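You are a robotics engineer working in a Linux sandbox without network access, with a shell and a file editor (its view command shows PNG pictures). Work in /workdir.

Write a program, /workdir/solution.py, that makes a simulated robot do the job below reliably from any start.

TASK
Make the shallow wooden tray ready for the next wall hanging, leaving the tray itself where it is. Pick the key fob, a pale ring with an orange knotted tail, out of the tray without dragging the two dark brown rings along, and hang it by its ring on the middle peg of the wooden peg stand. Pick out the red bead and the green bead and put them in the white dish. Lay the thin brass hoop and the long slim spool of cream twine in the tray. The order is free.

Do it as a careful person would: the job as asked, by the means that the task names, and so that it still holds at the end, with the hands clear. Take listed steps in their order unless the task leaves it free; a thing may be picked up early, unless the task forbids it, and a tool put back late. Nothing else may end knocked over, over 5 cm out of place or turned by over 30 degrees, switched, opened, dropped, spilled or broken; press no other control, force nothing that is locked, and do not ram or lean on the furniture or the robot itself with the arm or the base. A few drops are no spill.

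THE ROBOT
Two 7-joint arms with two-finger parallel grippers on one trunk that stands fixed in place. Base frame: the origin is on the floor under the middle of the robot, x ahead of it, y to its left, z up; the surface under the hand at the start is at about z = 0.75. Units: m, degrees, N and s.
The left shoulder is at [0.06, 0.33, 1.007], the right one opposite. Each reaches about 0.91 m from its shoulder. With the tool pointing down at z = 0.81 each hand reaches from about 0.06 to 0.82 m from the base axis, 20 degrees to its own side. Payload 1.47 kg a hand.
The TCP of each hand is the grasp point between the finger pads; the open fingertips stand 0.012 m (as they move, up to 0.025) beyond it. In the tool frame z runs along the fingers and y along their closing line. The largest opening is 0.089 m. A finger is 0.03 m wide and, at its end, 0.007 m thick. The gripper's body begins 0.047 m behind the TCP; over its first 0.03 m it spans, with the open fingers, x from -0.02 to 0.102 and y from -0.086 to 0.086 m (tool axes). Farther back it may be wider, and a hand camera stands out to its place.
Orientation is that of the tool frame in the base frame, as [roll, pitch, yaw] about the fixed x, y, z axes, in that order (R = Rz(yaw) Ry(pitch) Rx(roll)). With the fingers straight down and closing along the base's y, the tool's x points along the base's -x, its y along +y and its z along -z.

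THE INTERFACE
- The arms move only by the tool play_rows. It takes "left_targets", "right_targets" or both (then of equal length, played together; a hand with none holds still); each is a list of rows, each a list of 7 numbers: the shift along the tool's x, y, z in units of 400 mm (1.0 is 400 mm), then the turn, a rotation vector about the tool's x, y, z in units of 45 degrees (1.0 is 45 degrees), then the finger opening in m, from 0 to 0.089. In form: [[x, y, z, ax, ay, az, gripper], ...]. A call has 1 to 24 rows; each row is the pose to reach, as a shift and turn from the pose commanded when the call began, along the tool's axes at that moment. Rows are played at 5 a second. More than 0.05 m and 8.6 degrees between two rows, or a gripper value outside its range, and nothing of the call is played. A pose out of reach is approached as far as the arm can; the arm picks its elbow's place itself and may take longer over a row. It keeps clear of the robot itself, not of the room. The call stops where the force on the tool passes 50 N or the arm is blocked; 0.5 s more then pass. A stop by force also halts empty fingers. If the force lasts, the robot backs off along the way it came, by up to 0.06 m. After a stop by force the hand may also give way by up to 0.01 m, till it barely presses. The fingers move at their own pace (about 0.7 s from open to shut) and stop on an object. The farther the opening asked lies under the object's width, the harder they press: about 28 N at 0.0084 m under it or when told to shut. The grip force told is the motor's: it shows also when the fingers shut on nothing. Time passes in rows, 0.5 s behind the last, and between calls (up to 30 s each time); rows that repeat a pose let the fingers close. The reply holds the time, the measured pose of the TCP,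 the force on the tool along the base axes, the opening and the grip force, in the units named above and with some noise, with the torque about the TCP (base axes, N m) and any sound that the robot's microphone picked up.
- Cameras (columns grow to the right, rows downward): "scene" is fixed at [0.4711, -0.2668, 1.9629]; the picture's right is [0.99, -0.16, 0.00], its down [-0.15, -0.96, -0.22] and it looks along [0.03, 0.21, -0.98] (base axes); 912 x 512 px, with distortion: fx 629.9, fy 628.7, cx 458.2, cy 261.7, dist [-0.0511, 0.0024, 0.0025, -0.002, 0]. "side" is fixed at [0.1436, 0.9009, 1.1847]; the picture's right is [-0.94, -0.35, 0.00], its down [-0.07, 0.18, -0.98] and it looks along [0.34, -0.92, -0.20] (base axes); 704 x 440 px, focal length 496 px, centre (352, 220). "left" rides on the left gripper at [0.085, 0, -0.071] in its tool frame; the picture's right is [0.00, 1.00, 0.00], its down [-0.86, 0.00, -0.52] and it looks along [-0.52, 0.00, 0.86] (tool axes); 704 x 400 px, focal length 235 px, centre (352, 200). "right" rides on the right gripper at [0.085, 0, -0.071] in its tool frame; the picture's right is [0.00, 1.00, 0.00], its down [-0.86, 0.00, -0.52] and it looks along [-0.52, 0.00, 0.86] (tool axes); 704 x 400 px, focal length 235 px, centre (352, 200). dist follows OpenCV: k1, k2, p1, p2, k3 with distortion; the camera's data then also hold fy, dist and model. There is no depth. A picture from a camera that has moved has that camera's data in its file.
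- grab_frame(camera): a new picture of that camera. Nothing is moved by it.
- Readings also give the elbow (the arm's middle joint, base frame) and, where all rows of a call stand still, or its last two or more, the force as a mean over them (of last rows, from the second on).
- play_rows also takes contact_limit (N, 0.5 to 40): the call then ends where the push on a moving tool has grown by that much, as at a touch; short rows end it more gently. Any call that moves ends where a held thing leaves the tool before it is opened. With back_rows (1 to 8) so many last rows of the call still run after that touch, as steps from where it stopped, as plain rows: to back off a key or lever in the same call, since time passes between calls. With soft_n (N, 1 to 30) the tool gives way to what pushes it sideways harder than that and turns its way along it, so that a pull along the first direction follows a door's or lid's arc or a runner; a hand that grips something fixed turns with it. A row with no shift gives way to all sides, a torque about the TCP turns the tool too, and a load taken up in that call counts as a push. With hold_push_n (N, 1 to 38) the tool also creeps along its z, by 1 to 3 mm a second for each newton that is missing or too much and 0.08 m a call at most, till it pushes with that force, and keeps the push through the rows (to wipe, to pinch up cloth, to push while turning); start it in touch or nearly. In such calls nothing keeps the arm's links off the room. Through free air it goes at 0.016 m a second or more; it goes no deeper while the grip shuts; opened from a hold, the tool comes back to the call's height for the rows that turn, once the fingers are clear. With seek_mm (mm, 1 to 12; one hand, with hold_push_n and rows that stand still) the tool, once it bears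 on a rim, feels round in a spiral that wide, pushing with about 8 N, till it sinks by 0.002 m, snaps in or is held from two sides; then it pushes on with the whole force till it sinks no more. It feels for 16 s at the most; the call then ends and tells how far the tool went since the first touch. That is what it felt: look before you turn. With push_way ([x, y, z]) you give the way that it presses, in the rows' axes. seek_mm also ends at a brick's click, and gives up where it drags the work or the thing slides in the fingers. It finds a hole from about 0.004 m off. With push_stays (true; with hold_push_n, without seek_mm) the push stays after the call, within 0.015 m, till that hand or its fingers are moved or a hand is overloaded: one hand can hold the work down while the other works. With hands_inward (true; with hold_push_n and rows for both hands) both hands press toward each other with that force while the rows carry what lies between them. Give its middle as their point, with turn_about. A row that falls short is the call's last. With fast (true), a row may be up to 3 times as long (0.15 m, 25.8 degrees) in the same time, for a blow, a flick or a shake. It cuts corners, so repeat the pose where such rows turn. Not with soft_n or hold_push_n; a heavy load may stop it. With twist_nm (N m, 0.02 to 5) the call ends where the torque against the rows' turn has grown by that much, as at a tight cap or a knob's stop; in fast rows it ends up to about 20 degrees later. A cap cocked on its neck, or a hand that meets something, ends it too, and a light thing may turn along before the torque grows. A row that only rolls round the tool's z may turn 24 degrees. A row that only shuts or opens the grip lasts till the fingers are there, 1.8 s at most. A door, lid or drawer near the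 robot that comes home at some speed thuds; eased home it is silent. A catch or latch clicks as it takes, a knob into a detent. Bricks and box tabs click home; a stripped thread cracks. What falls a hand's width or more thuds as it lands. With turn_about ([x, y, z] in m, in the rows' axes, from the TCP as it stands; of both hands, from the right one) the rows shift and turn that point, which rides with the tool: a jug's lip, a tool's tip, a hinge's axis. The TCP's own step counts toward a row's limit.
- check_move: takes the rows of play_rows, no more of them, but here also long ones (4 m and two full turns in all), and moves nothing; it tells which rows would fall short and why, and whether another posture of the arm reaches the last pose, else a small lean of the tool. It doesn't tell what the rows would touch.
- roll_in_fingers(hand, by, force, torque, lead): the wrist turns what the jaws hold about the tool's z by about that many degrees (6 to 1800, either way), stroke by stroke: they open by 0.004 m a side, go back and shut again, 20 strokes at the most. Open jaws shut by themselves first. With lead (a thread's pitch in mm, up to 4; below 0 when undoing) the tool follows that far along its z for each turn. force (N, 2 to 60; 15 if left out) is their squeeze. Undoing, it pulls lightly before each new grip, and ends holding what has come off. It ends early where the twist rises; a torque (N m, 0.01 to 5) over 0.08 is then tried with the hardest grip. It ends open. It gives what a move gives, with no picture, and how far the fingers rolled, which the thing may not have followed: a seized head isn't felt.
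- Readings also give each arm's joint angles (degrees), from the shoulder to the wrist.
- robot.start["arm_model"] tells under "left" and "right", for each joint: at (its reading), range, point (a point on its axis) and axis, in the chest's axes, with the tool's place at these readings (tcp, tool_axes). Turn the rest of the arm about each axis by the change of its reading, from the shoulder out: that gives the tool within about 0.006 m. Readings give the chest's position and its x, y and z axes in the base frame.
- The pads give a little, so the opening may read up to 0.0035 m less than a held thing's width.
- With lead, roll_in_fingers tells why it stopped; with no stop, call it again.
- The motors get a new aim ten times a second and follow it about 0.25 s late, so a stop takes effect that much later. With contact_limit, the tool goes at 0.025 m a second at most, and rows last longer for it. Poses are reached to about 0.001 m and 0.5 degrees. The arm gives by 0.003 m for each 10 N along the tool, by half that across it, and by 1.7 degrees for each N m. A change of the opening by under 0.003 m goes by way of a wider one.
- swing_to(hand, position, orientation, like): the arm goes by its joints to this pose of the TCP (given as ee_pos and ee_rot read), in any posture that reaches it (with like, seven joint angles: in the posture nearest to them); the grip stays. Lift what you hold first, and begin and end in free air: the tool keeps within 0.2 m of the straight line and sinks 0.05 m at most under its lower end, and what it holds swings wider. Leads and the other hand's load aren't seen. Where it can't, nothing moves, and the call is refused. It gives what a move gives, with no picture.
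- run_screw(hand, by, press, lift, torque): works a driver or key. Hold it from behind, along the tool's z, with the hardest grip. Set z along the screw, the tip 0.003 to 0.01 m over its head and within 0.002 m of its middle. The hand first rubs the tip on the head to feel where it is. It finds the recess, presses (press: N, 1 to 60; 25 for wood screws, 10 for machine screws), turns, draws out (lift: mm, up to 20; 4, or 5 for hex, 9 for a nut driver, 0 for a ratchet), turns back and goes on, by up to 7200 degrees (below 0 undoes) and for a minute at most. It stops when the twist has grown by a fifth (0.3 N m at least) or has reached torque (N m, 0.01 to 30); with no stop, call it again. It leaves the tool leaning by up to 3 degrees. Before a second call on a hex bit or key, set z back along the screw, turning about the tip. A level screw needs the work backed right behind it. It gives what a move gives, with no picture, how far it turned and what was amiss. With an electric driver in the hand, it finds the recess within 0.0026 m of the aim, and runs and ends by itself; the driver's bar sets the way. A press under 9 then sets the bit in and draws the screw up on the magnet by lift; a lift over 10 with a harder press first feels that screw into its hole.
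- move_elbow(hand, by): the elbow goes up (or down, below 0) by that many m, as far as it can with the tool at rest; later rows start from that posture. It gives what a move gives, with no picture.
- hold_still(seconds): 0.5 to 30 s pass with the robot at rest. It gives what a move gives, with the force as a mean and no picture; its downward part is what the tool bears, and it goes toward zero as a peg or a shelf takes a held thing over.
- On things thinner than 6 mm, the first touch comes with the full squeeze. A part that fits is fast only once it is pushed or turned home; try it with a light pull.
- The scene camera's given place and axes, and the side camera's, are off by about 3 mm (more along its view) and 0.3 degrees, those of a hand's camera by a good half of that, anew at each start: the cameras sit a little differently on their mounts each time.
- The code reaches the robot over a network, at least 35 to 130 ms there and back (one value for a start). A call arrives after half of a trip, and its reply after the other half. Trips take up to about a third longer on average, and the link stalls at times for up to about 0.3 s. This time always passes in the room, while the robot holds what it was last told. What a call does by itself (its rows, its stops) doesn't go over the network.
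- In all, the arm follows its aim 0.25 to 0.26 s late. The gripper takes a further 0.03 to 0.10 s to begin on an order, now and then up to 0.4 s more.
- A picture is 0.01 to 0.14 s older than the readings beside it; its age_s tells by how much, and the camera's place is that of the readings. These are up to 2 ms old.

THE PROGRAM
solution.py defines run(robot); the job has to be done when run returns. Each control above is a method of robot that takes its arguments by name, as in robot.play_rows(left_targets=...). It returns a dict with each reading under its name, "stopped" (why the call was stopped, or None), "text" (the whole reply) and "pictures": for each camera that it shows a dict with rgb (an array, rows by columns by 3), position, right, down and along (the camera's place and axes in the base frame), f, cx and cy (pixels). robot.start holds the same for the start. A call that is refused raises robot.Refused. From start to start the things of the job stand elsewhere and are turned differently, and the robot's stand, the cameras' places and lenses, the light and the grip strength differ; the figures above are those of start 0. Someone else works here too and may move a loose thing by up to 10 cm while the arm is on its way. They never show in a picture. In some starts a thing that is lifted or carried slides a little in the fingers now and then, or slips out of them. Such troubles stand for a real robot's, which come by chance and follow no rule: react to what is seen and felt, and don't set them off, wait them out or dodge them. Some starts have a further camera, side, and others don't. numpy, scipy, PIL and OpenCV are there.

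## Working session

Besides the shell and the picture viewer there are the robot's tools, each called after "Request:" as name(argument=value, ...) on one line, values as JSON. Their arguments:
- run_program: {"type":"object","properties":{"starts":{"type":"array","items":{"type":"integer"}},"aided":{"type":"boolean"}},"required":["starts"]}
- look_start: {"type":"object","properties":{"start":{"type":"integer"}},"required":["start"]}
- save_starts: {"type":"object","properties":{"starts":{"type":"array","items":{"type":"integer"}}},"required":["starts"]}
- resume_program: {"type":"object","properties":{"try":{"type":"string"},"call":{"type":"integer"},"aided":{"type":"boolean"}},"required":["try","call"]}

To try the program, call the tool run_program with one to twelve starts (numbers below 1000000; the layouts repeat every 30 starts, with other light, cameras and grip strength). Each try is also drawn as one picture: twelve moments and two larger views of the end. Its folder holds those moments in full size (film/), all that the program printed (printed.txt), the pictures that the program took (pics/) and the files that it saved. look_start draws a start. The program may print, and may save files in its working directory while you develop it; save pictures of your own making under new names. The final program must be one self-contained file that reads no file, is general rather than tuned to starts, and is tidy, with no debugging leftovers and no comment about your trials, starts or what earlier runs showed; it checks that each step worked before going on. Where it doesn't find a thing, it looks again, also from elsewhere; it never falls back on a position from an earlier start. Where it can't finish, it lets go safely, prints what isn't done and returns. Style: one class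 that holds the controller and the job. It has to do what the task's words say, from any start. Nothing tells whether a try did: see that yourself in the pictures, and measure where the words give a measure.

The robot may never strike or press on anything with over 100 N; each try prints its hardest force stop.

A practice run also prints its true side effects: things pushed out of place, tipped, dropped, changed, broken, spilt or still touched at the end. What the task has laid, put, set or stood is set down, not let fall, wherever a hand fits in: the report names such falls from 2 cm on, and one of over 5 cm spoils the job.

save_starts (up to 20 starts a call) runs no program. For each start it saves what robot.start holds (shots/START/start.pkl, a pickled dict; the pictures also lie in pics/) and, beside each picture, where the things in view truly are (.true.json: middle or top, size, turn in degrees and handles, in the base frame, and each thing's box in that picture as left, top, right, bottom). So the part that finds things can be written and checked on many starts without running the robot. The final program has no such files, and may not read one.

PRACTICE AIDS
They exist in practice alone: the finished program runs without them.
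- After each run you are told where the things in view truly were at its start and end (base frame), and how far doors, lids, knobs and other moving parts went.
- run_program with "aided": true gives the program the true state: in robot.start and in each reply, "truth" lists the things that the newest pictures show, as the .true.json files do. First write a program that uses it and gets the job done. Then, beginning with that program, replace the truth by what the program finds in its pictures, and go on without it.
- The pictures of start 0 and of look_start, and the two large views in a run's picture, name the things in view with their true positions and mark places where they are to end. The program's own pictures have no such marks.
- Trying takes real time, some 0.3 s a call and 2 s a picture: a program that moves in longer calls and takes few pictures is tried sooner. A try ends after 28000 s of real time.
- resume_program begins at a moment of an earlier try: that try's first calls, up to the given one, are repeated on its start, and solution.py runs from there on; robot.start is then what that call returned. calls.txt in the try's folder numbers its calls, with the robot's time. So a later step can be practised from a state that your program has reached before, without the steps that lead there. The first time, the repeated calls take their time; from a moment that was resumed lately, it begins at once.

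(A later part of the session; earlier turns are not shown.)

Request:
run_program(starts=[19,20,21,22,23,24])

```text
start 19: the program ran to its end; ended at 276 s after 125 calls; force stops 0; side effects: none; picture: runs/022_start19/film.png
truly, at the start (base frame, m): knotted key fob middle [0.355, 0.06, 0.761], turned 180.0 degrees; middle peg top [0.675, -0.18, 1.138], turned -90.0 degrees; wooden bead middle [0.28, 0.03, 0.767], turned 90.0 degrees; bead dish middle [0.51, -0.08, 0.767], turned 90.0 degrees; wooden bead middle [0.28, 0.095, 0.767], turned 90.0 degrees; brass hoop middle [0.331, -0.32, 0.752], turned -71.0 degrees; ring tray top [0.32, 0.02, 0.755], turned 90.0 degrees; twine spool middle [0.664, 0.27, 0.77], turned -124.0 degrees; ring tray middle [0.32, 0.02, 0.763], turned 90.0 degrees; small wooden ring middle [0.36, -0.06, 0.761], turned 90.0 degrees; large wooden ring middle [0.285, -0.055, 0.761], turned 90.0 degrees
truly, at the end (base frame, m): knotted key fob middle [0.689, -0.181, 1.078], turned -88.0 degrees; middle peg top [0.675, -0.18, 1.138], turned -90.0 degrees; wooden bead middle [0.492, -0.106, 0.766], turned 105.0 degrees; bead dish middle [0.51, -0.08, 0.767], turned 90.0 degrees; wooden bead middle [0.549, -0.066, 0.766], turned -19.0 degrees; brass hoop middle [0.335, 0.065, 0.758], turned -72.0 degrees; ring tray top [0.32, 0.02, 0.755], turned 90.0 degrees; twine spool middle [0.319, 0.065, 0.778], turned -131.0 degrees; ring tray middle [0.32, 0.02, 0.763], turned 90.0 degrees; small wooden ring middle [0.36, -0.06, 0.761], turned 90.0 degrees; large wooden ring middle [0.285, -0.055, 0.761], turned 90.0 degrees; half-knotted macrame middle [0.382, 0.533, 0.762], turned 90.0 degrees; working cord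 middle [0.353, 0.388, 0.752]; working cord middle [0.362, 0.379, 0.752]; working cord middle [0.37, 0.371, 0.752]; working cord middle [0.386, 0.364, 0.752]
truly, parts that move: phone side button slides from 0 (shut) to 1 (open) mm: -0 at the start, -0 to -0 on the way, -0 at the end
0.8, -0.4] w=0.0501 F=[0.5, -0.4, -0.2] j=[13, -16, 38, 162, 23, 17, -10]   
  t=246.2 l n=14 [0.381, 0.44, 1.1, -0.063, 15.0] e=[2.5, -0.1, -0.3] w=0.0501 F=[0.6, 0.8, 0.3] j=[-17, -38, -4, 133, 3, 72, -21]   
  t=249.8 r n=15 [0.279, 0.001, 0.864, 56.631, 25.0] e=[0.5, 0.8, -1.9] w=0.089 F=[-0.5, 0.1, -0.4] j=[40, -15, 21, 162, 22, 8, -16]   
  pic 24 right
    find spool in 24 half 0.12: 0.321+0.066j a=142 s=0.87 | 0.288-0.021j a=79 s=0.27 0.6s
    find tray in 24 half 0.1: 0.321+0.023j a=90 s=0.74 | 0.321-0.050j a=89 s=0.42 1.5s
    rings ['0.286-0.051j a=1 s=1.01', '0.360-0.055j a=1 s=0.89']
== spool
  t=253.2 r n=3 [0.277, -0.001, 0.865, 56.665, 25.0] e=[-0.3, 0.0, -0.2] w=0.089 F=[-0.4, 0.0, 0.0] j=[41, -16, 21, 162, 22, 8, -16]   
  pic 25 right
    find spool in 25 half 0.12: 0.321+0.067j a=142 s=0.87 0.6s
    find tray in 25 half 0.1: 0.322+0.022j a=90 s=0.75 | 0.321-0.050j a=89 s=0.44 1.4s
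    rings ['0.286-0.051j a=-0 s=1.01', '0.358-0.055j a=1 s=0.91']
== hoop
  t=256.6 r n=3 [0.291, 0.001, 0.865, 55.205, 25.05] e=[0.6, -0.4, 0.8] w=0.089 F=[-0.3, 1.2, 0.6] j=[40, -14, 20, 161, 22, 8, -16]   
  pic 26 right
    find hoop in 26 half 0.12: 0.337+0.067j a=1 s=0.65 | 0.432+0.132j a=-1 s=0.21 1.4s
    find tray in 26 half 0.1: 0.323+0.023j a=90 s=0.76 | 0.322-0.050j a=90 s=0.43 1.4s
    rings ['0.286-0.051j a=1 s=0.97', '0.362-0.058j a=-0 s=0.87']
== fob
  t=262.9 r n=14 [0.496, -0.18, 1.078, -0.289, 89.965] e=[1.3, -2.1, 2.3] w=0.089 F=[0.0, 0.6, -0.2] j=[14, 2, 28, 158, 44, -75, -15]   
  pic 27 right
    find stand in 27 half 0.12: 0.715-0.180j a=-1 s=0.58 | 0.715-0.180j a=-1 s=0.58 1.8s
    tail 1.00
== green bead
  t=268.5 swing [0.38, -0.44, 1.1, -0.3, 15.2] j=[-12, -39, -7, 133, 0, 71, -18] 
  t=271.6 r n=13 [0.48, -0.103, 0.865, 28.578, 25.0] e=[-2.2, -2.6, -0.4] w=0.089 F=[0.2, -1.3, -0.3] j=[7, 0, 21, 147, 2, 8, -2]   
  pic 28 right
    find green bead in 28 half 0.12: 0.552-0.064j a=2 s=0.99 | 0.427-0.064j a=0 s=0.00 0.1s
    find dish in 28 half 0.1: 0.513-0.080j a=-1 s=0.83 0.1s
== red bead
  t=273.2 r n=4 [0.422, -0.141, 0.865, 27.698, 25.0] e=[-2.2, -0.3, -0.5] w=0.089 F=[1.2, 1.3, 0.9] j=[14, -13, 18, 160, 18, 8, -14]   
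  pic 29 right
    find red bead in 29 half 0.12: 0.494-0.104j a=2 s=0.94 | 0.369-0.102j a=0 s=0.00 0.1s
    find dish in 29 half 0.1: 0.511-0.081j a=1 s=0.86 0.1s
  t=276.4 r n=12 [0.38, -0.44, 1.1, 0.049, 14.9] e=[-0.1, 0.8, 0.8] w=0.089 F=[0.8, 0.4, 1.0] j=[-12, -39, -7, 133, 0, 72, -18]   
All is in its place.

start 20: the program ran to its end; ended at 281 s after 119 calls; force stops 0; side effects: none; picture: runs/022_start20/film.png
truly, at the start (base frame, m): knotted key fob middle [0.355, 0.11, 0.761], turned 180.0 degrees; middle peg top [0.675, -0.13, 1.138], turned -90.0 degrees; wooden bead middle [0.28, 0.08, 0.767], turned 90.0 degrees; bead dish middle [0.51, -0.03, 0.767], turned 90.0 degrees; wooden bead middle [0.28, 0.145, 0.767], turned 90.0 degrees; brass hoop middle [0.366, -0.322, 0.752], turned 29.0 degrees; ring tray top [0.32, 0.07, 0.755], turned 90.0 degrees; twine spool middle [0.664, 0.32, 0.77], turned -124.0 degrees; ring tray middle [0.32, 0.07, 0.763], turned 90.0 degrees; small wooden ring middle [0.36, -0.01, 0.761], turned 90.0 degrees; large wooden ring middle [0.285, -0.005, 0.761], turned 90.0 degrees
truly, at the end (base frame, m): knotted key fob middle [0.686, -0.13, 1.078], turned -90.0 degrees; middle peg top [0.675, -0.13, 1.138], turned -90.0 degrees; wooden bead middle [0.491, -0.055, 0.766], turned 111.0 degrees; bead dish middle [0.51, -0.03, 0.767], turned 90.0 degrees; wooden bead middle [0.544, -0.015, 0.766], turned -11.0 degrees; brass hoop middle [0.332, 0.115, 0.758], turned 29.0 degrees; ring tray top [0.32, 0.07, 0.755], turned 90.0 degrees; twine spool middle [0.321, 0.114, 0.779], turned -131.0 degrees; ring tray middle [0.32, 0.07, 0.763], turned 90.0 degrees; small wooden ring middle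 [0.36, -0.01, 0.761], turned 90.0 degrees; large wooden ring middle [0.285, -0.005, 0.761], turned 90.0 degrees; working cord middle [0.362, 0.429, 0.752]; working cord middle [0.37, 0.421, 0.752]; working cord middle [0.353, 0.438, 0.752]; working cord middle [0.386, 0.414, 0.752]; working cord middle [0.377, 0.413, 0.752]
truly, parts that move: phone side button slides from 0 (shut) to 1 (open) mm: -0 at the start, -0 to -0 on the way, -0 at the end
1, 0.0] w=0.0502 F=[0.8, 1.1, 0.4] j=[22, -20, 23, 167, 23, 17, -18]   
  t=248.3 l n=13 [0.379, 0.44, 1.101, 0.037, 14.95] e=[-1.1, 0.2, 1.1] w=0.0502 F=[0.5, 0.2, 0.9] j=[-13, -39, -7, 133, 1, 72, -19]   
  t=252.2 r n=16 [0.279, 0.046, 0.865, 59.688, 25.15] e=[-1.0, 1.6, 0.5] w=0.0889 F=[-0.5, 0.3, 0.3] j=[33, -8, 30, 155, 19, 8, -14]   
  pic 24 right
    find spool in 24 half 0.12: 0.321+0.115j a=143 s=0.82 0.6s
    find tray in 24 half 0.1: 0.319+0.071j a=89 s=0.71 | 0.320+0.003j a=90 s=0.43 1.4s
    rings ['0.285-0.000j a=2 s=0.99', '0.358-0.006j a=-0 s=0.88']
== spool
  t=255.8 r n=3 [0.28, 0.046, 0.865, 59.648, 25.15] e=[0.2, 0.5, -0.6] w=0.0889 F=[0.3, 0.0, -0.2] j=[33, -8, 30, 155, 19, 8, -14]   
  pic 25 right
    find spool in 25 half 0.12: 0.321+0.115j a=143 s=0.83 | 0.470+0.068j a=106 s=0.27 0.6s
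    find tray in 25 half 0.1: 0.318+0.071j a=89 s=0.72 | 0.320+0.002j a=90 s=0.43 1.4s
    rings ['0.286-0.000j a=1 s=1.00', '0.357-0.007j a=1 s=0.87']
== hoop
  t=259.3 r n=3 [0.29, 0.047, 0.865, 58.688, 24.9] e=[-0.2, -1.1, -0.6] w=0.0889 F=[0.6, 0.3, -0.4] j=[31, -7, 30, 154, 16, 8, -12]   
  pic 26 right
    find hoop in 26 half 0.12: 0.331+0.116j a=3 s=0.48 | 0.290+0.011j a=0 s=0.12 1.3s
    find tray in 26 half 0.1: 0.319+0.071j a=89 s=0.70 | 0.318+0.009j a=87 s=0.40 1.4s
    rings ['0.286-0.001j a=1 s=0.99', '0.359-0.005j a=-1 s=0.89']
== fob
  t=265.6 r n=14 [0.499, -0.125, 1.077, -0.623, 89.987] e=[0.4, 0.3, -0.4] w=0.0889 F=[0.6, 0.7, -0.5] j=[5, 13, 47, 147, 52, -82, -25]   
  pic 27 right
    find stand in 27 half 0.12: 0.719-0.128j a=-1 s=0.60 | 0.719-0.128j a=-1 s=0.60 1.9s
    tail 1.00
== green bead
  t=271.6 swing [0.38, -0.44, 1.1, 0.1, 15.1] j=[-14, -39, -6, 133, 1, 72, -20] 
  t=275.1 r n=14 [0.476, -0.057, 0.865, 33.213, 25.0] e=[-1.3, -0.3, -0.6] w=0.0889 F=[0.4, 0.2, 0.6] j=[5, 3, 27, 143, -6, 9, 5]   
  pic 28 right
    find green bead in 28 half 0.12: 0.544-0.012j a=1 s=0.99 | 0.419-0.016j a=0 s=0.00 0.1s
    find dish in 28 half 0.1: 0.511-0.029j a=3 s=0.77 0.1s
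== red bead
  t=276.9 r n=4 [0.424, -0.096, 0.865, 32.705, 25.0] e=[0.7, -0.0, -0.6] w=0.0889 F=[0.4, -0.6, 0.1] j=[9, -9, 27, 155, 18, 8, -14]   
  pic 29 right
    find red bead in 29 half 0.12: 0.491-0.053j a=3 s=0.95 | 0.366-0.054j a=0 s=0.00 0.1s
    find dish in 29 half 0.1: 0.509-0.031j a=1 s=0.79 0.1s
  t=280.5 r n=13 [0.38, -0.439, 1.101, -0.076, 15.0] e=[-0.9, 1.6, 1.8] w=0.0889 F=[-0.8, -0.4, 0.3] j=[-15, -39, -5, 133, 2, 72, -20]   
All is in its place.

start 21: the program ran to its end; ended at 270 s after 121 calls; force stops 0; side effects: none; picture: runs/022_start21/film.png
truly, at the start (base frame, m): knotted key fob middle [0.35, 0.052, 0.761], turned -4.0 degrees; middle peg top [0.775, -0.18, 1.138], turned -90.0 degrees; wooden bead middle [0.427, 0.077, 0.767], turned -94.0 degrees; bead dish middle [0.61, -0.08, 0.767], turned 90.0 degrees; wooden bead middle [0.423, 0.013, 0.767], turned -94.0 degrees; brass hoop middle [0.457, -0.319, 0.752], turned -149.0 degrees; ring tray top [0.388, 0.09, 0.755], turned -94.0 degrees; twine spool middle [0.764, 0.27, 0.77], turned -124.0 degrees; ring tray middle [0.388, 0.09, 0.763], turned -94.0 degrees; small wooden ring middle [0.353, 0.172, 0.761], turned -94.0 degrees; large wooden ring middle [0.428, 0.163, 0.761], turned -94.0 degrees
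truly, at the end (base frame, m): knotted key fob middle [0.783, -0.18, 1.079], turned -90.0 degrees; middle peg top [0.775, -0.18, 1.138], turned -90.0 degrees; wooden bead middle [0.59, -0.103, 0.766], turned -70.0 degrees; bead dish middle [0.61, -0.08, 0.767], turned 90.0 degrees; wooden bead middle [0.64, -0.069, 0.766], turned -73.0 degrees; brass hoop middle [0.377, 0.044, 0.758], turned -149.0 degrees; ring tray top [0.389, 0.09, 0.755], turned -94.0 degrees; twine spool middle [0.374, 0.05, 0.778], turned -146.0 degrees; ring tray middle [0.389, 0.09, 0.763], turned -94.0 degrees; small wooden ring middle [0.354, 0.172, 0.761], turned -94.0 degrees; large wooden ring middle [0.429, 0.163, 0.761], turned -94.0 degrees; working cord middle [0.453, 0.388, 0.752]; working cord middle [0.462, 0.379, 0.752]; working cord middle [0.35, 0.484, 0.738]; working cord middle [0.47, 0.371, 0.752]; half-knotted macrame middle [0.482, 0.533, 0.762], turned 90.0 degrees
truly, parts that move: phone side button slides from 0 (shut) to 1 (open) mm: -0 at the start, -0 to -0 on the way, -0 at the end
0, 0.5] j=[-14, -4, 56, 151, 22, 18, -34]   
  t=239.2 l n=14 [0.381, 0.44, 1.1, -0.113, 14.95] e=[1.6, -0.4, -0.7] w=0.0499 F=[-0.7, 0.0, -0.2] j=[-39, -39, 11, 132, 15, 74, -32]   
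  t=242.8 r n=15 [0.325, -0.008, 0.865, 50.608, 25.0] e=[-0.9, 0.6, 1.0] w=0.0881 F=[0.1, -0.9, -0.7] j=[51, -11, 0, 159, 0, 8, -1]   
  pic 25 right
    find spool in 25 half 0.12: 0.373+0.050j a=127 s=0.83 | 0.511+0.036j a=128 s=0.25 0.6s
    find tray in 25 half 0.1: 0.388+0.091j a=86 s=0.71 | 0.346+0.054j a=175 s=0.42 1.4s
    rings ['0.428+0.160j a=0 s=1.00', '0.354+0.168j a=1 s=1.04']
== spool
  t=246.2 r n=3 [0.322, -0.012, 0.865, 50.577, 25.0] e=[-0.3, -0.4, 0.3] w=0.0881 F=[0.2, -0.1, 0.0] j=[51, -12, 0, 160, 0, 7, -1]   
  pic 26 right
    find spool in 26 half 0.12: 0.373+0.051j a=127 s=0.85 0.6s
    find tray in 26 half 0.1: 0.388+0.091j a=86 s=0.69 | 0.425+0.041j a=172 s=0.43 1.3s
    rings ['0.428+0.160j a=0 s=1.00', '0.353+0.167j a=0 s=0.98']
== hoop
  t=249.6 r n=3 [0.324, -0.017, 0.865, 49.74, 25.0] e=[-0.4, 0.5, 0.2] w=0.0881 F=[0.1, 0.4, 0.7] j=[50, -13, 0, 160, 0, 7, 0]   
  pic 27 right
    find hoop in 27 half 0.12: 0.376+0.044j a=-1 s=0.54 | 0.330-0.061j a=0 s=0.11 1.5s
    find tray in 27 half 0.1: 0.388+0.091j a=86 s=0.69 | 0.426+0.037j a=170 s=0.42 1.4s
    rings ['0.428+0.160j a=0 s=1.00', '0.352+0.167j a=1 s=0.97']
== fob
  t=255.8 r n=13 [0.596, -0.178, 1.077, -0.227, 90.018] e=[2.3, -0.2, 0.9] w=0.0881 F=[0.6, -0.4, -0.4] j=[1, 16, 32, 140, 33, -72, -21]   
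  pic 28 right
    find stand in 28 half 0.12: 0.814-0.180j a=-0 s=0.63 | 0.814-0.180j a=-0 s=0.63 2.0s
    tail 0.97
== green bead
  t=261.5 swing [0.379, -0.44, 1.1, -0.074, 15.1] j=[10, -43, -22, 133, -13, 73, -6] 
  t=264.9 r n=14 [0.566, -0.1, 0.865, 24.259, 24.9] e=[-0.0, 3.1, -0.4] w=0.0881 F=[0.5, 0.7, 0.5] j=[31, 12, -6, 130, 3, 12, -2]   
  pic 29 right
    find green bead in 29 half 0.12: 0.639-0.068j a=-0 s=0.99 | 0.516-0.071j a=0 s=0.00 0.1s
    find dish in 29 half 0.1: 0.610-0.080j a=3 s=0.80 0.1s
== red bead
  t=266.5 r n=4 [0.516, -0.134, 0.864, 23.27, 25.0] e=[-0.1, 0.5, -1.3] w=0.0881 F=[-0.6, -0.7, -0.6] j=[30, 3, -7, 143, 2, 9, -2]   
  pic 30 right
    find red bead in 30 half 0.12: 0.590-0.103j a=2 s=0.90 | 0.463-0.102j a=0 s=0.00 0.1s
    find dish in 30 half 0.1: 0.608-0.082j a=3 s=0.80 | 0.579-0.033j a=1 s=0.26 0.1s
  t=269.9 r n=13 [0.381, -0.44, 1.1, 0.163, 15.0] e=[1.1, 0.5, -0.1] w=0.0881 F=[0.7, 0.3, -0.4] j=[9, -42, -21, 133, -12, 73, -7]   
All is in its place.

start 22: the program ran to its end; ended at 281 s after 131 calls; force stops 0; side effects: none; picture: runs/022_start22/film.png
truly, at the start (base frame, m): knotted key fob middle [0.425, 0.029, 0.761], turned -179.0 degrees; middle peg top [0.775, -0.18, 1.138], turned -90.0 degrees; wooden bead middle [0.35, -0.001, 0.767], turned 91.0 degrees; bead dish middle [0.61, -0.08, 0.767], turned 90.0 degrees; wooden bead middle [0.349, 0.064, 0.767], turned 91.0 degrees; brass hoop middle [0.377, -0.309, 0.752], turned -44.0 degrees; ring tray top [0.39, -0.011, 0.755], turned 91.0 degrees; twine spool middle [0.764, 0.27, 0.77], turned -124.0 degrees; ring tray middle [0.39, -0.011, 0.763], turned 91.0 degrees; small wooden ring middle [0.431, -0.09, 0.761], turned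 91.0 degrees; large wooden ring middle [0.356, -0.086, 0.761], turned 91.0 degrees
truly, at the end (base frame, m): knotted key fob middle [0.786, -0.18, 1.078], turned -90.0 degrees; middle peg top [0.775, -0.18, 1.138], turned -90.0 degrees; wooden bead middle [0.592, -0.102, 0.766], turned 117.0 degrees; bead dish middle [0.61, -0.08, 0.767], turned 90.0 degrees; wooden bead middle [0.641, -0.066, 0.766], turned 113.0 degrees; brass hoop middle [0.406, 0.031, 0.758], turned -52.0 degrees; ring tray top [0.39, -0.011, 0.755], turned 91.0 degrees; twine spool middle [0.4, 0.022, 0.778], turned -170.0 degrees; ring tray middle [0.39, -0.011, 0.763], turned 91.0 degrees; small wooden ring middle [0.431, -0.09, 0.761], turned 91.0 degrees; large wooden ring middle [0.356, -0.086, 0.761], turned 91.0 degrees; working cord middle [0.453, 0.388, 0.752]; working cord middle [0.462, 0.379, 0.752]; working cord middle [0.349, 0.484, 0.738]; working cord middle [0.47, 0.371, 0.752]; half-knotted macrame middle [0.482, 0.533, 0.762], turned 90.0 degrees
truly, parts that move: phone side button slides from 0 (shut) to 1 (open) mm: -0 at the start, -0 to -0 on the way, -0 at the end
=[0.6, 0.2, -1.2] j=[15, 8, 27, 138, 9, 21, -36]   
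  t=251.1 l n=15 [0.38, 0.44, 1.099, -0.15, 15.0] e=[0.0, 0.5, -2.6] w=0.0497 F=[0.2, 0.6, -1.1] j=[-20, -39, -2, 133, 4, 71, -23]   
  t=254.4 r n=14 [0.341, -0.037, 0.865, 46.244, 24.9] e=[0.6, -1.3, 0.6] w=0.0886 F=[0.6, 0.1, 0.1] j=[41, -14, 6, 161, 6, 8, -4]   
  pic 24 right
    find spool in 24 half 0.12: 0.400+0.024j a=102 s=0.79 | 0.493+0.030j a=3 s=0.37 0.6s
    find tray in 24 half 0.1: 0.388-0.010j a=91 s=0.73 | 0.390+0.064j a=87 s=0.41 1.4s
    rings ['0.354-0.086j a=1 s=1.05', '0.430-0.089j a=2 s=1.03']
== spool
  t=257.8 r n=3 [0.344, -0.034, 0.865, 46.18, 24.95] e=[0.2, 0.2, -0.4] w=0.0886 F=[-0.9, 0.1, 0.4] j=[41, -12, 7, 160, 5, 8, -4]   
  pic 25 right
    find spool in 25 half 0.12: 0.397+0.025j a=98 s=0.80 | 0.493+0.031j a=3 s=0.38 0.6s
    find tray in 25 half 0.1: 0.388-0.011j a=91 s=0.74 | 0.390+0.065j a=87 s=0.39 1.4s
    rings ['0.353-0.085j a=1 s=1.05', '0.431-0.089j a=3 s=0.95']
== hoop
  t=261.1 r n=3 [0.342, -0.024, 0.864, 47.259, 25.05] e=[0.3, 0.0, -1.3] w=0.0886 F=[0.2, 0.5, 0.2] j=[42, -11, 6, 159, 7, 7, -5]   
  pic 26 right
    find hoop in 26 half 0.12: 0.404+0.032j a=0 s=0.69 | 0.423+0.063j a=-0 s=0.12 1.3s
    find tray in 26 half 0.1: 0.388-0.011j a=91 s=0.73 | 0.389+0.066j a=87 s=0.39 1.4s
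    rings ['0.352-0.085j a=-1 s=0.95', '0.430-0.090j a=1 s=0.95']
== fob
  t=267.1 r n=13 [0.593, -0.178, 1.076, -0.328, 90.02] e=[1.0, -1.2, -1.7] w=0.0886 F=[-0.4, 1.0, 0.3] j=[8, 15, 25, 141, 34, -72, -19]   
  pic 27 right
    find stand in 27 half 0.12: 0.813-0.178j a=-1 s=0.63 | 0.813-0.178j a=-1 s=0.63 1.9s
    tail 0.97
== green bead
  t=272.7 swing [0.379, -0.44, 1.1, 0.074, 15.1] j=[6, -42, -19, 133, -10, 72, -9] 
  t=276.0 r n=14 [0.568, -0.097, 0.865, 24.611, 25.05] e=[1.9, -0.0, 0.5] w=0.0886 F=[-0.9, -0.6, -0.3] j=[26, 13, -1, 130, 1, 12, -1]   
  pic 28 right
    find green bead in 28 half 0.12: 0.640-0.064j a=4 s=1.00 | 0.517-0.064j a=0 s=0.00 0.1s
    find dish in 28 half 0.1: 0.609-0.079j a=1 s=0.79 0.1s
== red bead
  t=277.6 r n=4 [0.517, -0.131, 0.865, 23.55, 25.05] e=[-0.1, 0.6, 0.3] w=0.0886 F=[-0.2, -0.8, 0.2] j=[25, 3, -2, 143, 1, 9, -1]   
  pic 29 right
    find red bead in 29 half 0.12: 0.591-0.100j a=1 s=0.83 | 0.479-0.101j a=0 s=0.00 0.0s
    find dish in 29 half 0.1: 0.607-0.080j a=3 s=0.85 0.0s
  t=280.9 r n=13 [0.38, -0.439, 1.1, -0.087, 14.9] e=[0.2, 1.9, -0.4] w=0.0886 F=[-0.4, 0.5, -0.3] j=[6, -42, -19, 133, -10, 73, -8]   
All is in its place.

start 23: the program ran to its end; ended at 275 s after 123 calls; force stops 0; side effects: none; picture: runs/022_start23/film.png
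truly, at the start (base frame, m): knotted key fob middle [0.364, 0.195, 0.761], turned 179.0 degrees; middle peg top [0.725, -0.13, 1.138], turned -90.0 degrees; wooden bead middle [0.289, 0.166, 0.767], turned 89.0 degrees; bead dish middle [0.56, -0.03, 0.767], turned 90.0 degrees; wooden bead middle [0.29, 0.231, 0.767], turned 89.0 degrees; brass hoop middle [0.415, -0.222, 0.752], turned 102.0 degrees; ring tray top [0.329, 0.155, 0.755], turned 89.0 degrees; twine spool middle [0.714, 0.32, 0.77], turned -124.0 degrees; ring tray middle [0.329, 0.155, 0.763], turned 89.0 degrees; small wooden ring middle [0.368, 0.075, 0.761], turned 89.0 degrees; large wooden ring middle [0.293, 0.081, 0.761], turned 89.0 degrees
truly, at the end (base frame, m): knotted key fob middle [0.733, -0.13, 1.079], turned -91.0 degrees; middle peg top [0.725, -0.13, 1.138], turned -90.0 degrees; wooden bead middle [0.543, -0.054, 0.766], turned 106.0 degrees; bead dish middle [0.56, -0.03, 0.767], turned 90.0 degrees; wooden bead middle [0.597, -0.015, 0.766], turned -16.0 degrees; brass hoop middle [0.34, 0.203, 0.758], turned 102.0 degrees; ring tray top [0.329, 0.155, 0.755], turned 89.0 degrees; twine spool middle [0.345, 0.185, 0.777], turned -156.0 degrees; ring tray middle [0.329, 0.155, 0.763], turned 89.0 degrees; small wooden ring middle [0.368, 0.075, 0.761], turned 89.0 degrees; large wooden ring middle [0.293, 0.081, 0.761], turned 89.0 degrees; working cord middle [0.403, 0.438, 0.752]; working cord middle [0.412, 0.429, 0.752]; working cord middle [0.42, 0.421, 0.752]; working cord middle [0.427, 0.413, 0.752]; working cord middle [0.436, 0.414, 0.752]
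truly, parts that move: phone side button slides from 0 (shut) to 1 (open) mm: -0 at the start, -0 to -0 on the way, -0 at the end
0.8] w=0.0499 F=[-0.6, -1.2, 0.7] j=[-120, 28, 133, 168, -24, 23, -24]   
  t=246.0 l n=7 [0.296, 0.212, 0.865, -26.562, 10.889] e=[-0.2, 0.5, -0.2] w=0.0889 F=[-0.2, 0.9, 0.2] j=[-133, 49, 153, 174, -30, 44, 20]   
  pic 26 left
    find spool in 26 half 0.12: 0.346+0.185j a=122 s=0.87 0.6s
    find tray in 26 half 0.1: 0.331+0.155j a=89 s=0.72 | 0.373+0.196j a=0 s=0.47 1.4s
    rings ['0.295+0.082j a=3 s=1.00', '0.367+0.077j a=-0 s=0.89']
== spool
  t=249.4 l n=3 [0.294, 0.211, 0.865, -26.922, 10.821] e=[-0.5, -0.2, 0.4] w=0.0889 F=[0.3, -0.1, -0.6] j=[-131, 49, 152, 173, -30, 45, 21]   
  pic 27 left
    find spool in 27 half 0.12: 0.346+0.186j a=123 s=0.86 0.6s
    find tray in 27 half 0.1: 0.331+0.155j a=89 s=0.72 | 0.372+0.194j a=0 s=0.48 1.4s
    rings ['0.296+0.082j a=2 s=1.00', '0.368+0.076j a=1 s=0.93']
== hoop
  t=252.8 l n=3 [0.292, 0.225, 0.865, -24.226, 8.884] e=[-0.5, 0.2, 0.2] w=0.0889 F=[-0.3, -0.1, 0.2] j=[-133, 50, 151, 173, -30, 48, 21]   
  pic 28 left
    find hoop in 28 half 0.12: 0.342+0.203j a=1 s=0.64 | 0.232+0.234j a=-2 s=0.11 1.4s
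    find tray in 28 half 0.1: 0.331+0.155j a=89 s=0.75 | 0.373+0.196j a=0 s=0.49 1.4s
    rings ['0.296+0.082j a=-0 s=1.00', '0.368+0.076j a=1 s=0.93']
== fob
  t=258.6 l n=11 [0.38, 0.44, 1.099, -0.113, 15.0] e=[-0.3, -0.5, -2.8] w=0.0889 F=[-0.1, 0.1, -0.8] j=[-145, 53, 145, 132, -29, 80, 9]   
  t=261.6 r n=12 [0.541, -0.129, 1.076, 0.036, 89.955] e=[-1.6, -0.2, -1.7] w=0.0886 F=[0.9, -0.2, 0.0] j=[-61, -57, 90, 153, 23, -41, 43]   
  pic 29 right
    find stand in 29 half 0.12: 0.762-0.129j a=-0 s=0.59 | 0.762-0.129j a=-0 s=0.59 2.0s
    tail 1.00
== green bead
  t=266.6 swing [0.38, -0.44, 1.099, 0.026, 15.0] j=[-16, -39, -5, 133, 2, 72, -20] 
  t=270.0 r n=14 [0.528, -0.054, 0.865, 30.5, 25.0] e=[1.5, -0.4, 0.9] w=0.0886 F=[0.8, 0.1, -0.2] j=[6, 11, 23, 133, -16, 12, 12]   
  pic 30 right
    find green bead in 30 half 0.12: 0.596-0.014j a=2 s=0.88 | 0.473-0.015j a=0 s=0.00 0.1s
    find dish in 30 half 0.1: 0.560-0.029j a=2 s=0.80 0.1s
== red bead
  t=271.6 r n=4 [0.472, -0.093, 0.865, 30.143, 25.0] e=[1.3, -1.8, 0.9] w=0.0886 F=[-0.3, -0.9, 0.1] j=[1, -1, 29, 147, 2, 8, -2]   
  pic 31 right
    find red bead in 31 half 0.12: 0.542-0.052j a=2 s=0.97 | 0.416-0.051j a=0 s=0.00 0.1s
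    find dish in 31 half 0.1: 0.558-0.031j a=1 s=0.83 0.1s
  t=275.0 r n=13 [0.379, -0.44, 1.099, 0.05, 15.05] e=[-1.8, 0.7, -2.1] w=0.0886 F=[0.2, -0.5, -0.4] j=[-18, -39, -3, 134, 4, 72, -22]   
All is in its place.

start 24: the program ran to its end; ended at 306 s after 142 calls; force stops 0; side effects: none; picture: runs/022_start24/film.png
truly, at the start (base frame, m): knotted key fob middle [0.418, 0.085, 0.761], turned 174.0 degrees; middle peg top [0.775, -0.18, 1.138], turned -90.0 degrees; wooden bead middle [0.34, 0.063, 0.767], turned 84.0 degrees; bead dish middle [0.61, -0.08, 0.767], turned 90.0 degrees; wooden bead middle [0.347, 0.128, 0.767], turned 84.0 degrees; brass hoop middle [0.56, -0.244, 0.752], turned 86.0 degrees; ring tray top [0.379, 0.049, 0.755], turned 84.0 degrees; twine spool middle [0.764, 0.27, 0.77], turned -124.0 degrees; ring tray middle [0.379, 0.049, 0.763], turned 84.0 degrees; small wooden ring middle [0.41, -0.035, 0.761], turned 84.0 degrees; large wooden ring middle [0.336, -0.022, 0.761], turned 84.0 degrees
truly, at the end (base frame, m): knotted key fob middle [0.785, -0.18, 1.078], turned -90.0 degrees; middle peg top [0.775, -0.18, 1.138], turned -90.0 degrees; wooden bead middle [0.593, -0.105, 0.766], turned 114.0 degrees; bead dish middle [0.61, -0.08, 0.767], turned 90.0 degrees; wooden bead middle [0.65, -0.064, 0.766], turned -6.0 degrees; brass hoop middle [0.389, 0.09, 0.758], turned 85.0 degrees; ring tray top [0.379, 0.049, 0.755], turned 84.0 degrees; twine spool middle [0.39, 0.079, 0.778], turned -154.0 degrees; ring tray middle [0.379, 0.049, 0.763], turned 84.0 degrees; small wooden ring middle [0.41, -0.035, 0.761], turned 84.0 degrees; large wooden ring middle [0.336, -0.022, 0.761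], turned 84.0 degrees; working cord middle [0.453, 0.388, 0.752]; working cord middle [0.462, 0.379, 0.752]; working cord middle [0.35, 0.484, 0.738]; working cord middle [0.47, 0.371, 0.752]; half-knotted macrame middle [0.482, 0.533, 0.762], turned 90.0 degrees
truly, parts that move: phone side button slides from 0 (shut) to 1 (open) mm: -0 at the start, -0 to -0 on the way, -0 at the end
0.4, 0.3] j=[-2, -3, 39, 150, 26, 20, -51]   
  t=275.2 l n=14 [0.38, 0.44, 1.099, 0.0, 14.85] e=[0.5, -0.1, -1.9] w=0.05 F=[0.8, -0.2, 0.0] j=[-35, -39, 8, 133, 13, 73, -30]   
  t=278.8 r n=15 [0.343, 0.019, 0.865, 50.604, 24.95] e=[-1.4, 2.7, 1.0] w=0.0887 F=[0.3, 0.0, 0.6] j=[29, -6, 23, 152, 8, 8, -5]   
  pic 26 right
    find spool in 26 half 0.12: 0.390+0.078j a=119 s=0.84 | 0.485+0.091j a=4 s=0.36 0.6s
    find tray in 26 half 0.1: 0.379+0.047j a=84 s=0.73 | 0.419-0.008j a=168 s=0.34 1.4s
    rings ['0.336-0.022j a=2 s=1.00', '0.408-0.034j a=1 s=0.99']
== spool
  t=282.2 r n=3 [0.34, 0.016, 0.865, 51.003, 24.95] e=[1.3, 1.0, 0.2] w=0.0887 F=[0.2, 0.4, -0.1] j=[30, -6, 22, 153, 10, 8, -8]   
  pic 27 right
    find spool in 27 half 0.12: 0.389+0.079j a=119 s=0.84 | 0.485+0.090j a=3 s=0.35 0.6s
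    find tray in 27 half 0.1: 0.378+0.047j a=84 s=0.73 | 0.420-0.008j a=168 s=0.34 1.3s
    rings ['0.335-0.023j a=-3 s=1.00', '0.409-0.035j a=-2 s=0.99']
== hoop
  t=285.5 r n=3 [0.34, 0.025, 0.865, 51.798, 25.15] e=[1.1, -0.5, -0.3] w=0.0887 F=[0.0, -0.1, 0.0] j=[30, -5, 23, 152, 8, 7, -6]   
  pic 28 right
    find hoop in 28 half 0.12: 0.389+0.089j a=1 s=0.66 | 0.500+0.121j a=1 s=0.21 1.4s
    find tray in 28 half 0.1: 0.378+0.047j a=84 s=0.72 | 0.419-0.007j a=168 s=0.34 1.4s
    rings ['0.335-0.022j a=0 s=1.00', '0.409-0.035j a=-0 s=0.91']
== fob
  t=291.9 r n=14 [0.594, -0.179, 1.076, -0.733, 89.891] e=[0.1, -2.4, -1.4] w=0.0887 F=[-0.2, -0.5, -0.3] j=[16, 14, 16, 141, 34, -70, -17]   
  pic 29 right
    find stand in 29 half 0.12: 0.813-0.182j a=-1 s=0.61 | 0.813-0.182j a=-1 s=0.61 2.0s
    tail 1.00
== green bead
  t=297.7 swing [0.379, -0.44, 1.1, 0.048, 15.2] j=[-14, -39, -6, 133, 1, 72, -19] 
  t=301.1 r n=14 [0.576, -0.098, 0.863, 24.246, 24.85] e=[-0.1, 0.2, -3.8] w=0.0887 F=[-0.7, 0.4, 0.2] j=[7, 15, 17, 128, -13, 13, 10]   
  pic 30 right
    find green bead in 30 half 0.12: 0.649-0.066j a=2 s=0.89 | 0.521-0.066j a=0 s=0.00 0.1s
    find dish in 30 half 0.1: 0.609-0.082j a=1 s=0.81 0.1s
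== red bead
  t=302.8 r n=4 [0.519, -0.138, 0.865, 22.862, 25.1] e=[-0.2, -1.1, 0.4] w=0.0887 F=[0.3, -0.2, 0.4] j=[2, 3, 20, 143, -4, 9, 2]   
  pic 31 right
    find red bead in 31 half 0.12: 0.592-0.107j a=3 s=0.93 | 0.467-0.104j a=0 s=0.00 0.1s
    find dish in 31 half 0.1: 0.608-0.084j a=1 s=0.84 0.1s
  t=306.2 r n=13 [0.381, -0.439, 1.102, -0.111, 15.0] e=[1.3, 2.5, 4.8] w=0.0887 F=[0.1, -0.1, 0.1] j=[-14, -39, -6, 132, 2, 72, -19]   
All is in its place.
```

```bash
cd /workdir; for d in runs/022*; do echo $d; grep -v "^  \|^==" $d/printed.txt; grep "find dish.*half 0.12\|held \|find tray.*half 0.12" $d/printed.txt | cut -c1-110; done
```

```text
runs/022_start19
All is in its place.
    find dish in 1 half 0.12: 0.512-0.080j a=1 s=0.86 0.1s
    find tray in 2 half 0.12: 0.322+0.022j a=90 s=0.75 | 0.321-0.040j a=89 s=0.38 1.4s
    find dish in 5 half 0.12: 0.510-0.081j a=1 s=0.63 | 0.482-0.084j a=0 s=0.40 0.1s
    find dish in 9 half 0.12: 0.511-0.081j a=1 s=0.63 | 0.482-0.083j a=-3 s=0.40 0.1s
    held ring [44.5  0.6 25.6] []
    held ring [47.   0.2 26.3] []
    find tray in 18 half 0.12: 0.325+0.019j a=90 s=0.73 | 0.284+0.059j a=-0 s=0.49 1.4s
    find tray in 23 half 0.12: 0.321+0.021j a=90 s=0.43 | 0.357-0.017j a=1 s=0.34 1.4s
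    held spool 12.0 []
runs/022_start20
All is in its place.
    find dish in 1 half 0.12: 0.509-0.031j a=2 s=0.80 | 0.486+0.128j a=-1 s=0.31 0.1s
    find tray in 2 half 0.12: 0.319+0.072j a=90 s=0.69 | 0.318+0.008j a=92 s=0.34 1.3s
    find dish in 5 half 0.12: 0.511-0.025j a=-0 s=0.54 | 0.496+0.006j a=2 s=0.30 0.1s
    find dish in 9 half 0.12: 0.511-0.025j a=1 s=0.54 0.1s
    held ring [47.  -1.9 25.4] []
    held ring [49.4 -1.7 23.5] []
    find tray in 18 half 0.12: 0.322+0.069j a=90 s=0.61 | 0.281+0.107j a=-0 s=0.50 1.3s
    find tray in 23 half 0.12: 0.319+0.071j a=90 s=0.51 | 0.316+0.013j a=87 s=0.35 1.3s
    held spool 2.5 []
runs/022_start21
All is in its place.
    find dish in 1 half 0.12: 0.609-0.081j a=3 s=0.86 0.1s
    find tray in 2 half 0.12: 0.387+0.091j a=86 s=0.74 | 0.382+0.015j a=86 s=0.40 1.4s
    find dish in 5 half 0.12: 0.608-0.082j a=-1 s=0.58 | 0.573-0.087j a=1 s=0.33 0.1s
    find dish in 9 half 0.12: 0.608-0.082j a=1 s=0.56 | 0.571-0.087j a=2 s=0.33 0.1s
    held ring [47.9  0.2 18.5] []
    held ring [48.2  0.3 23.1] []
    find tray in 18 half 0.12: 0.387+0.090j a=87 s=0.64 | 0.344+0.053j a=-1 s=0.44 1.4s
    find tray in 24 half 0.12: 0.389+0.091j a=86 s=0.56 | 0.346+0.053j a=176 s=0.39 1.3s
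    held spool 3.0 []
runs/022_start22
All is in its place.
    find dish in 1 half 0.12: 0.608-0.080j a=1 s=0.82 0.1s
    find tray in 2 half 0.12: 0.388-0.010j a=91 s=0.78 | 0.389-0.073j a=91 s=0.40 1.6s
    find dish in 5 half 0.12: 0.607-0.080j a=2 s=0.64 0.1s
    find dish in 9 half 0.12: 0.607-0.080j a=2 s=0.63 | 0.570-0.086j a=-0 s=0.34 0.1s
    held ring [49.9 -0.   5.8] []
    held ring [49.4 -1.3 18.4] []
    find tray in 18 half 0.12: 0.390-0.011j a=91 s=0.70 | 0.350+0.031j a=0 s=0.44 1.4s
    find tray in 23 half 0.12: 0.391+0.000j a=91 s=0.41 | 0.438-0.064j a=173 s=0.33 1.3s
    held spool -22.5 []
runs/022_start23
All is in its place.
    find dish in 1 half 0.12: 0.558-0.030j a=-2 s=0.78 0.1s
    find tray in 2 half 0.12: 0.327+0.157j a=90 s=0.75 | 0.327+0.094j a=90 s=0.34 1.4s
    find dish in 5 half 0.12: 0.557-0.031j a=2 s=0.61 | 0.522-0.036j a=-0 s=0.35 0.1s
    find dish in 9 half 0.12: 0.557-0.031j a=-1 s=0.60 | 0.521-0.036j a=1 s=0.34 0.1s
    held ring [49.3  0.8  6.8] []
    held ring [49.9 -0.5 20.3] []
    find tray in 18 half 0.12: 0.330+0.155j a=89 s=0.70 | 0.291+0.198j a=178 s=0.46 1.5s
    find tray in 25 half 0.12: 0.331+0.154j a=89 s=0.46 | 0.372+0.105j a=175 s=0.37 1.4s
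    held spool 1.5 []
runs/022_start24
hoop: the fingers do not hold it.
All is in its place.
    find dish in 1 half 0.12: 0.609-0.082j a=2 s=0.86 0.1s
    find tray in 2 half 0.12: 0.378+0.047j a=84 s=0.75 | 0.418+0.006j a=170 s=0.33 1.5s
    find dish in 5 half 0.12: 0.607-0.084j a=2 s=0.63 0.1s
    find dish in 9 half 0.12: 0.607-0.084j a=1 s=0.61 | 0.571-0.088j a=2 s=0.39 0.1s
    held ring [48.4  2.   9.3] []
    held ring [49.   1.5 20.7] []
    find tray in 20 half 0.12: 0.378+0.047j a=84 s=0.67 | 0.343+0.092j a=173 s=0.46 1.3s
    find tray in 25 half 0.12: 0.380+0.049j a=84 s=0.41 | 0.418-0.001j a=171 s=0.32 1.4s
    held spool 1.0 []
```

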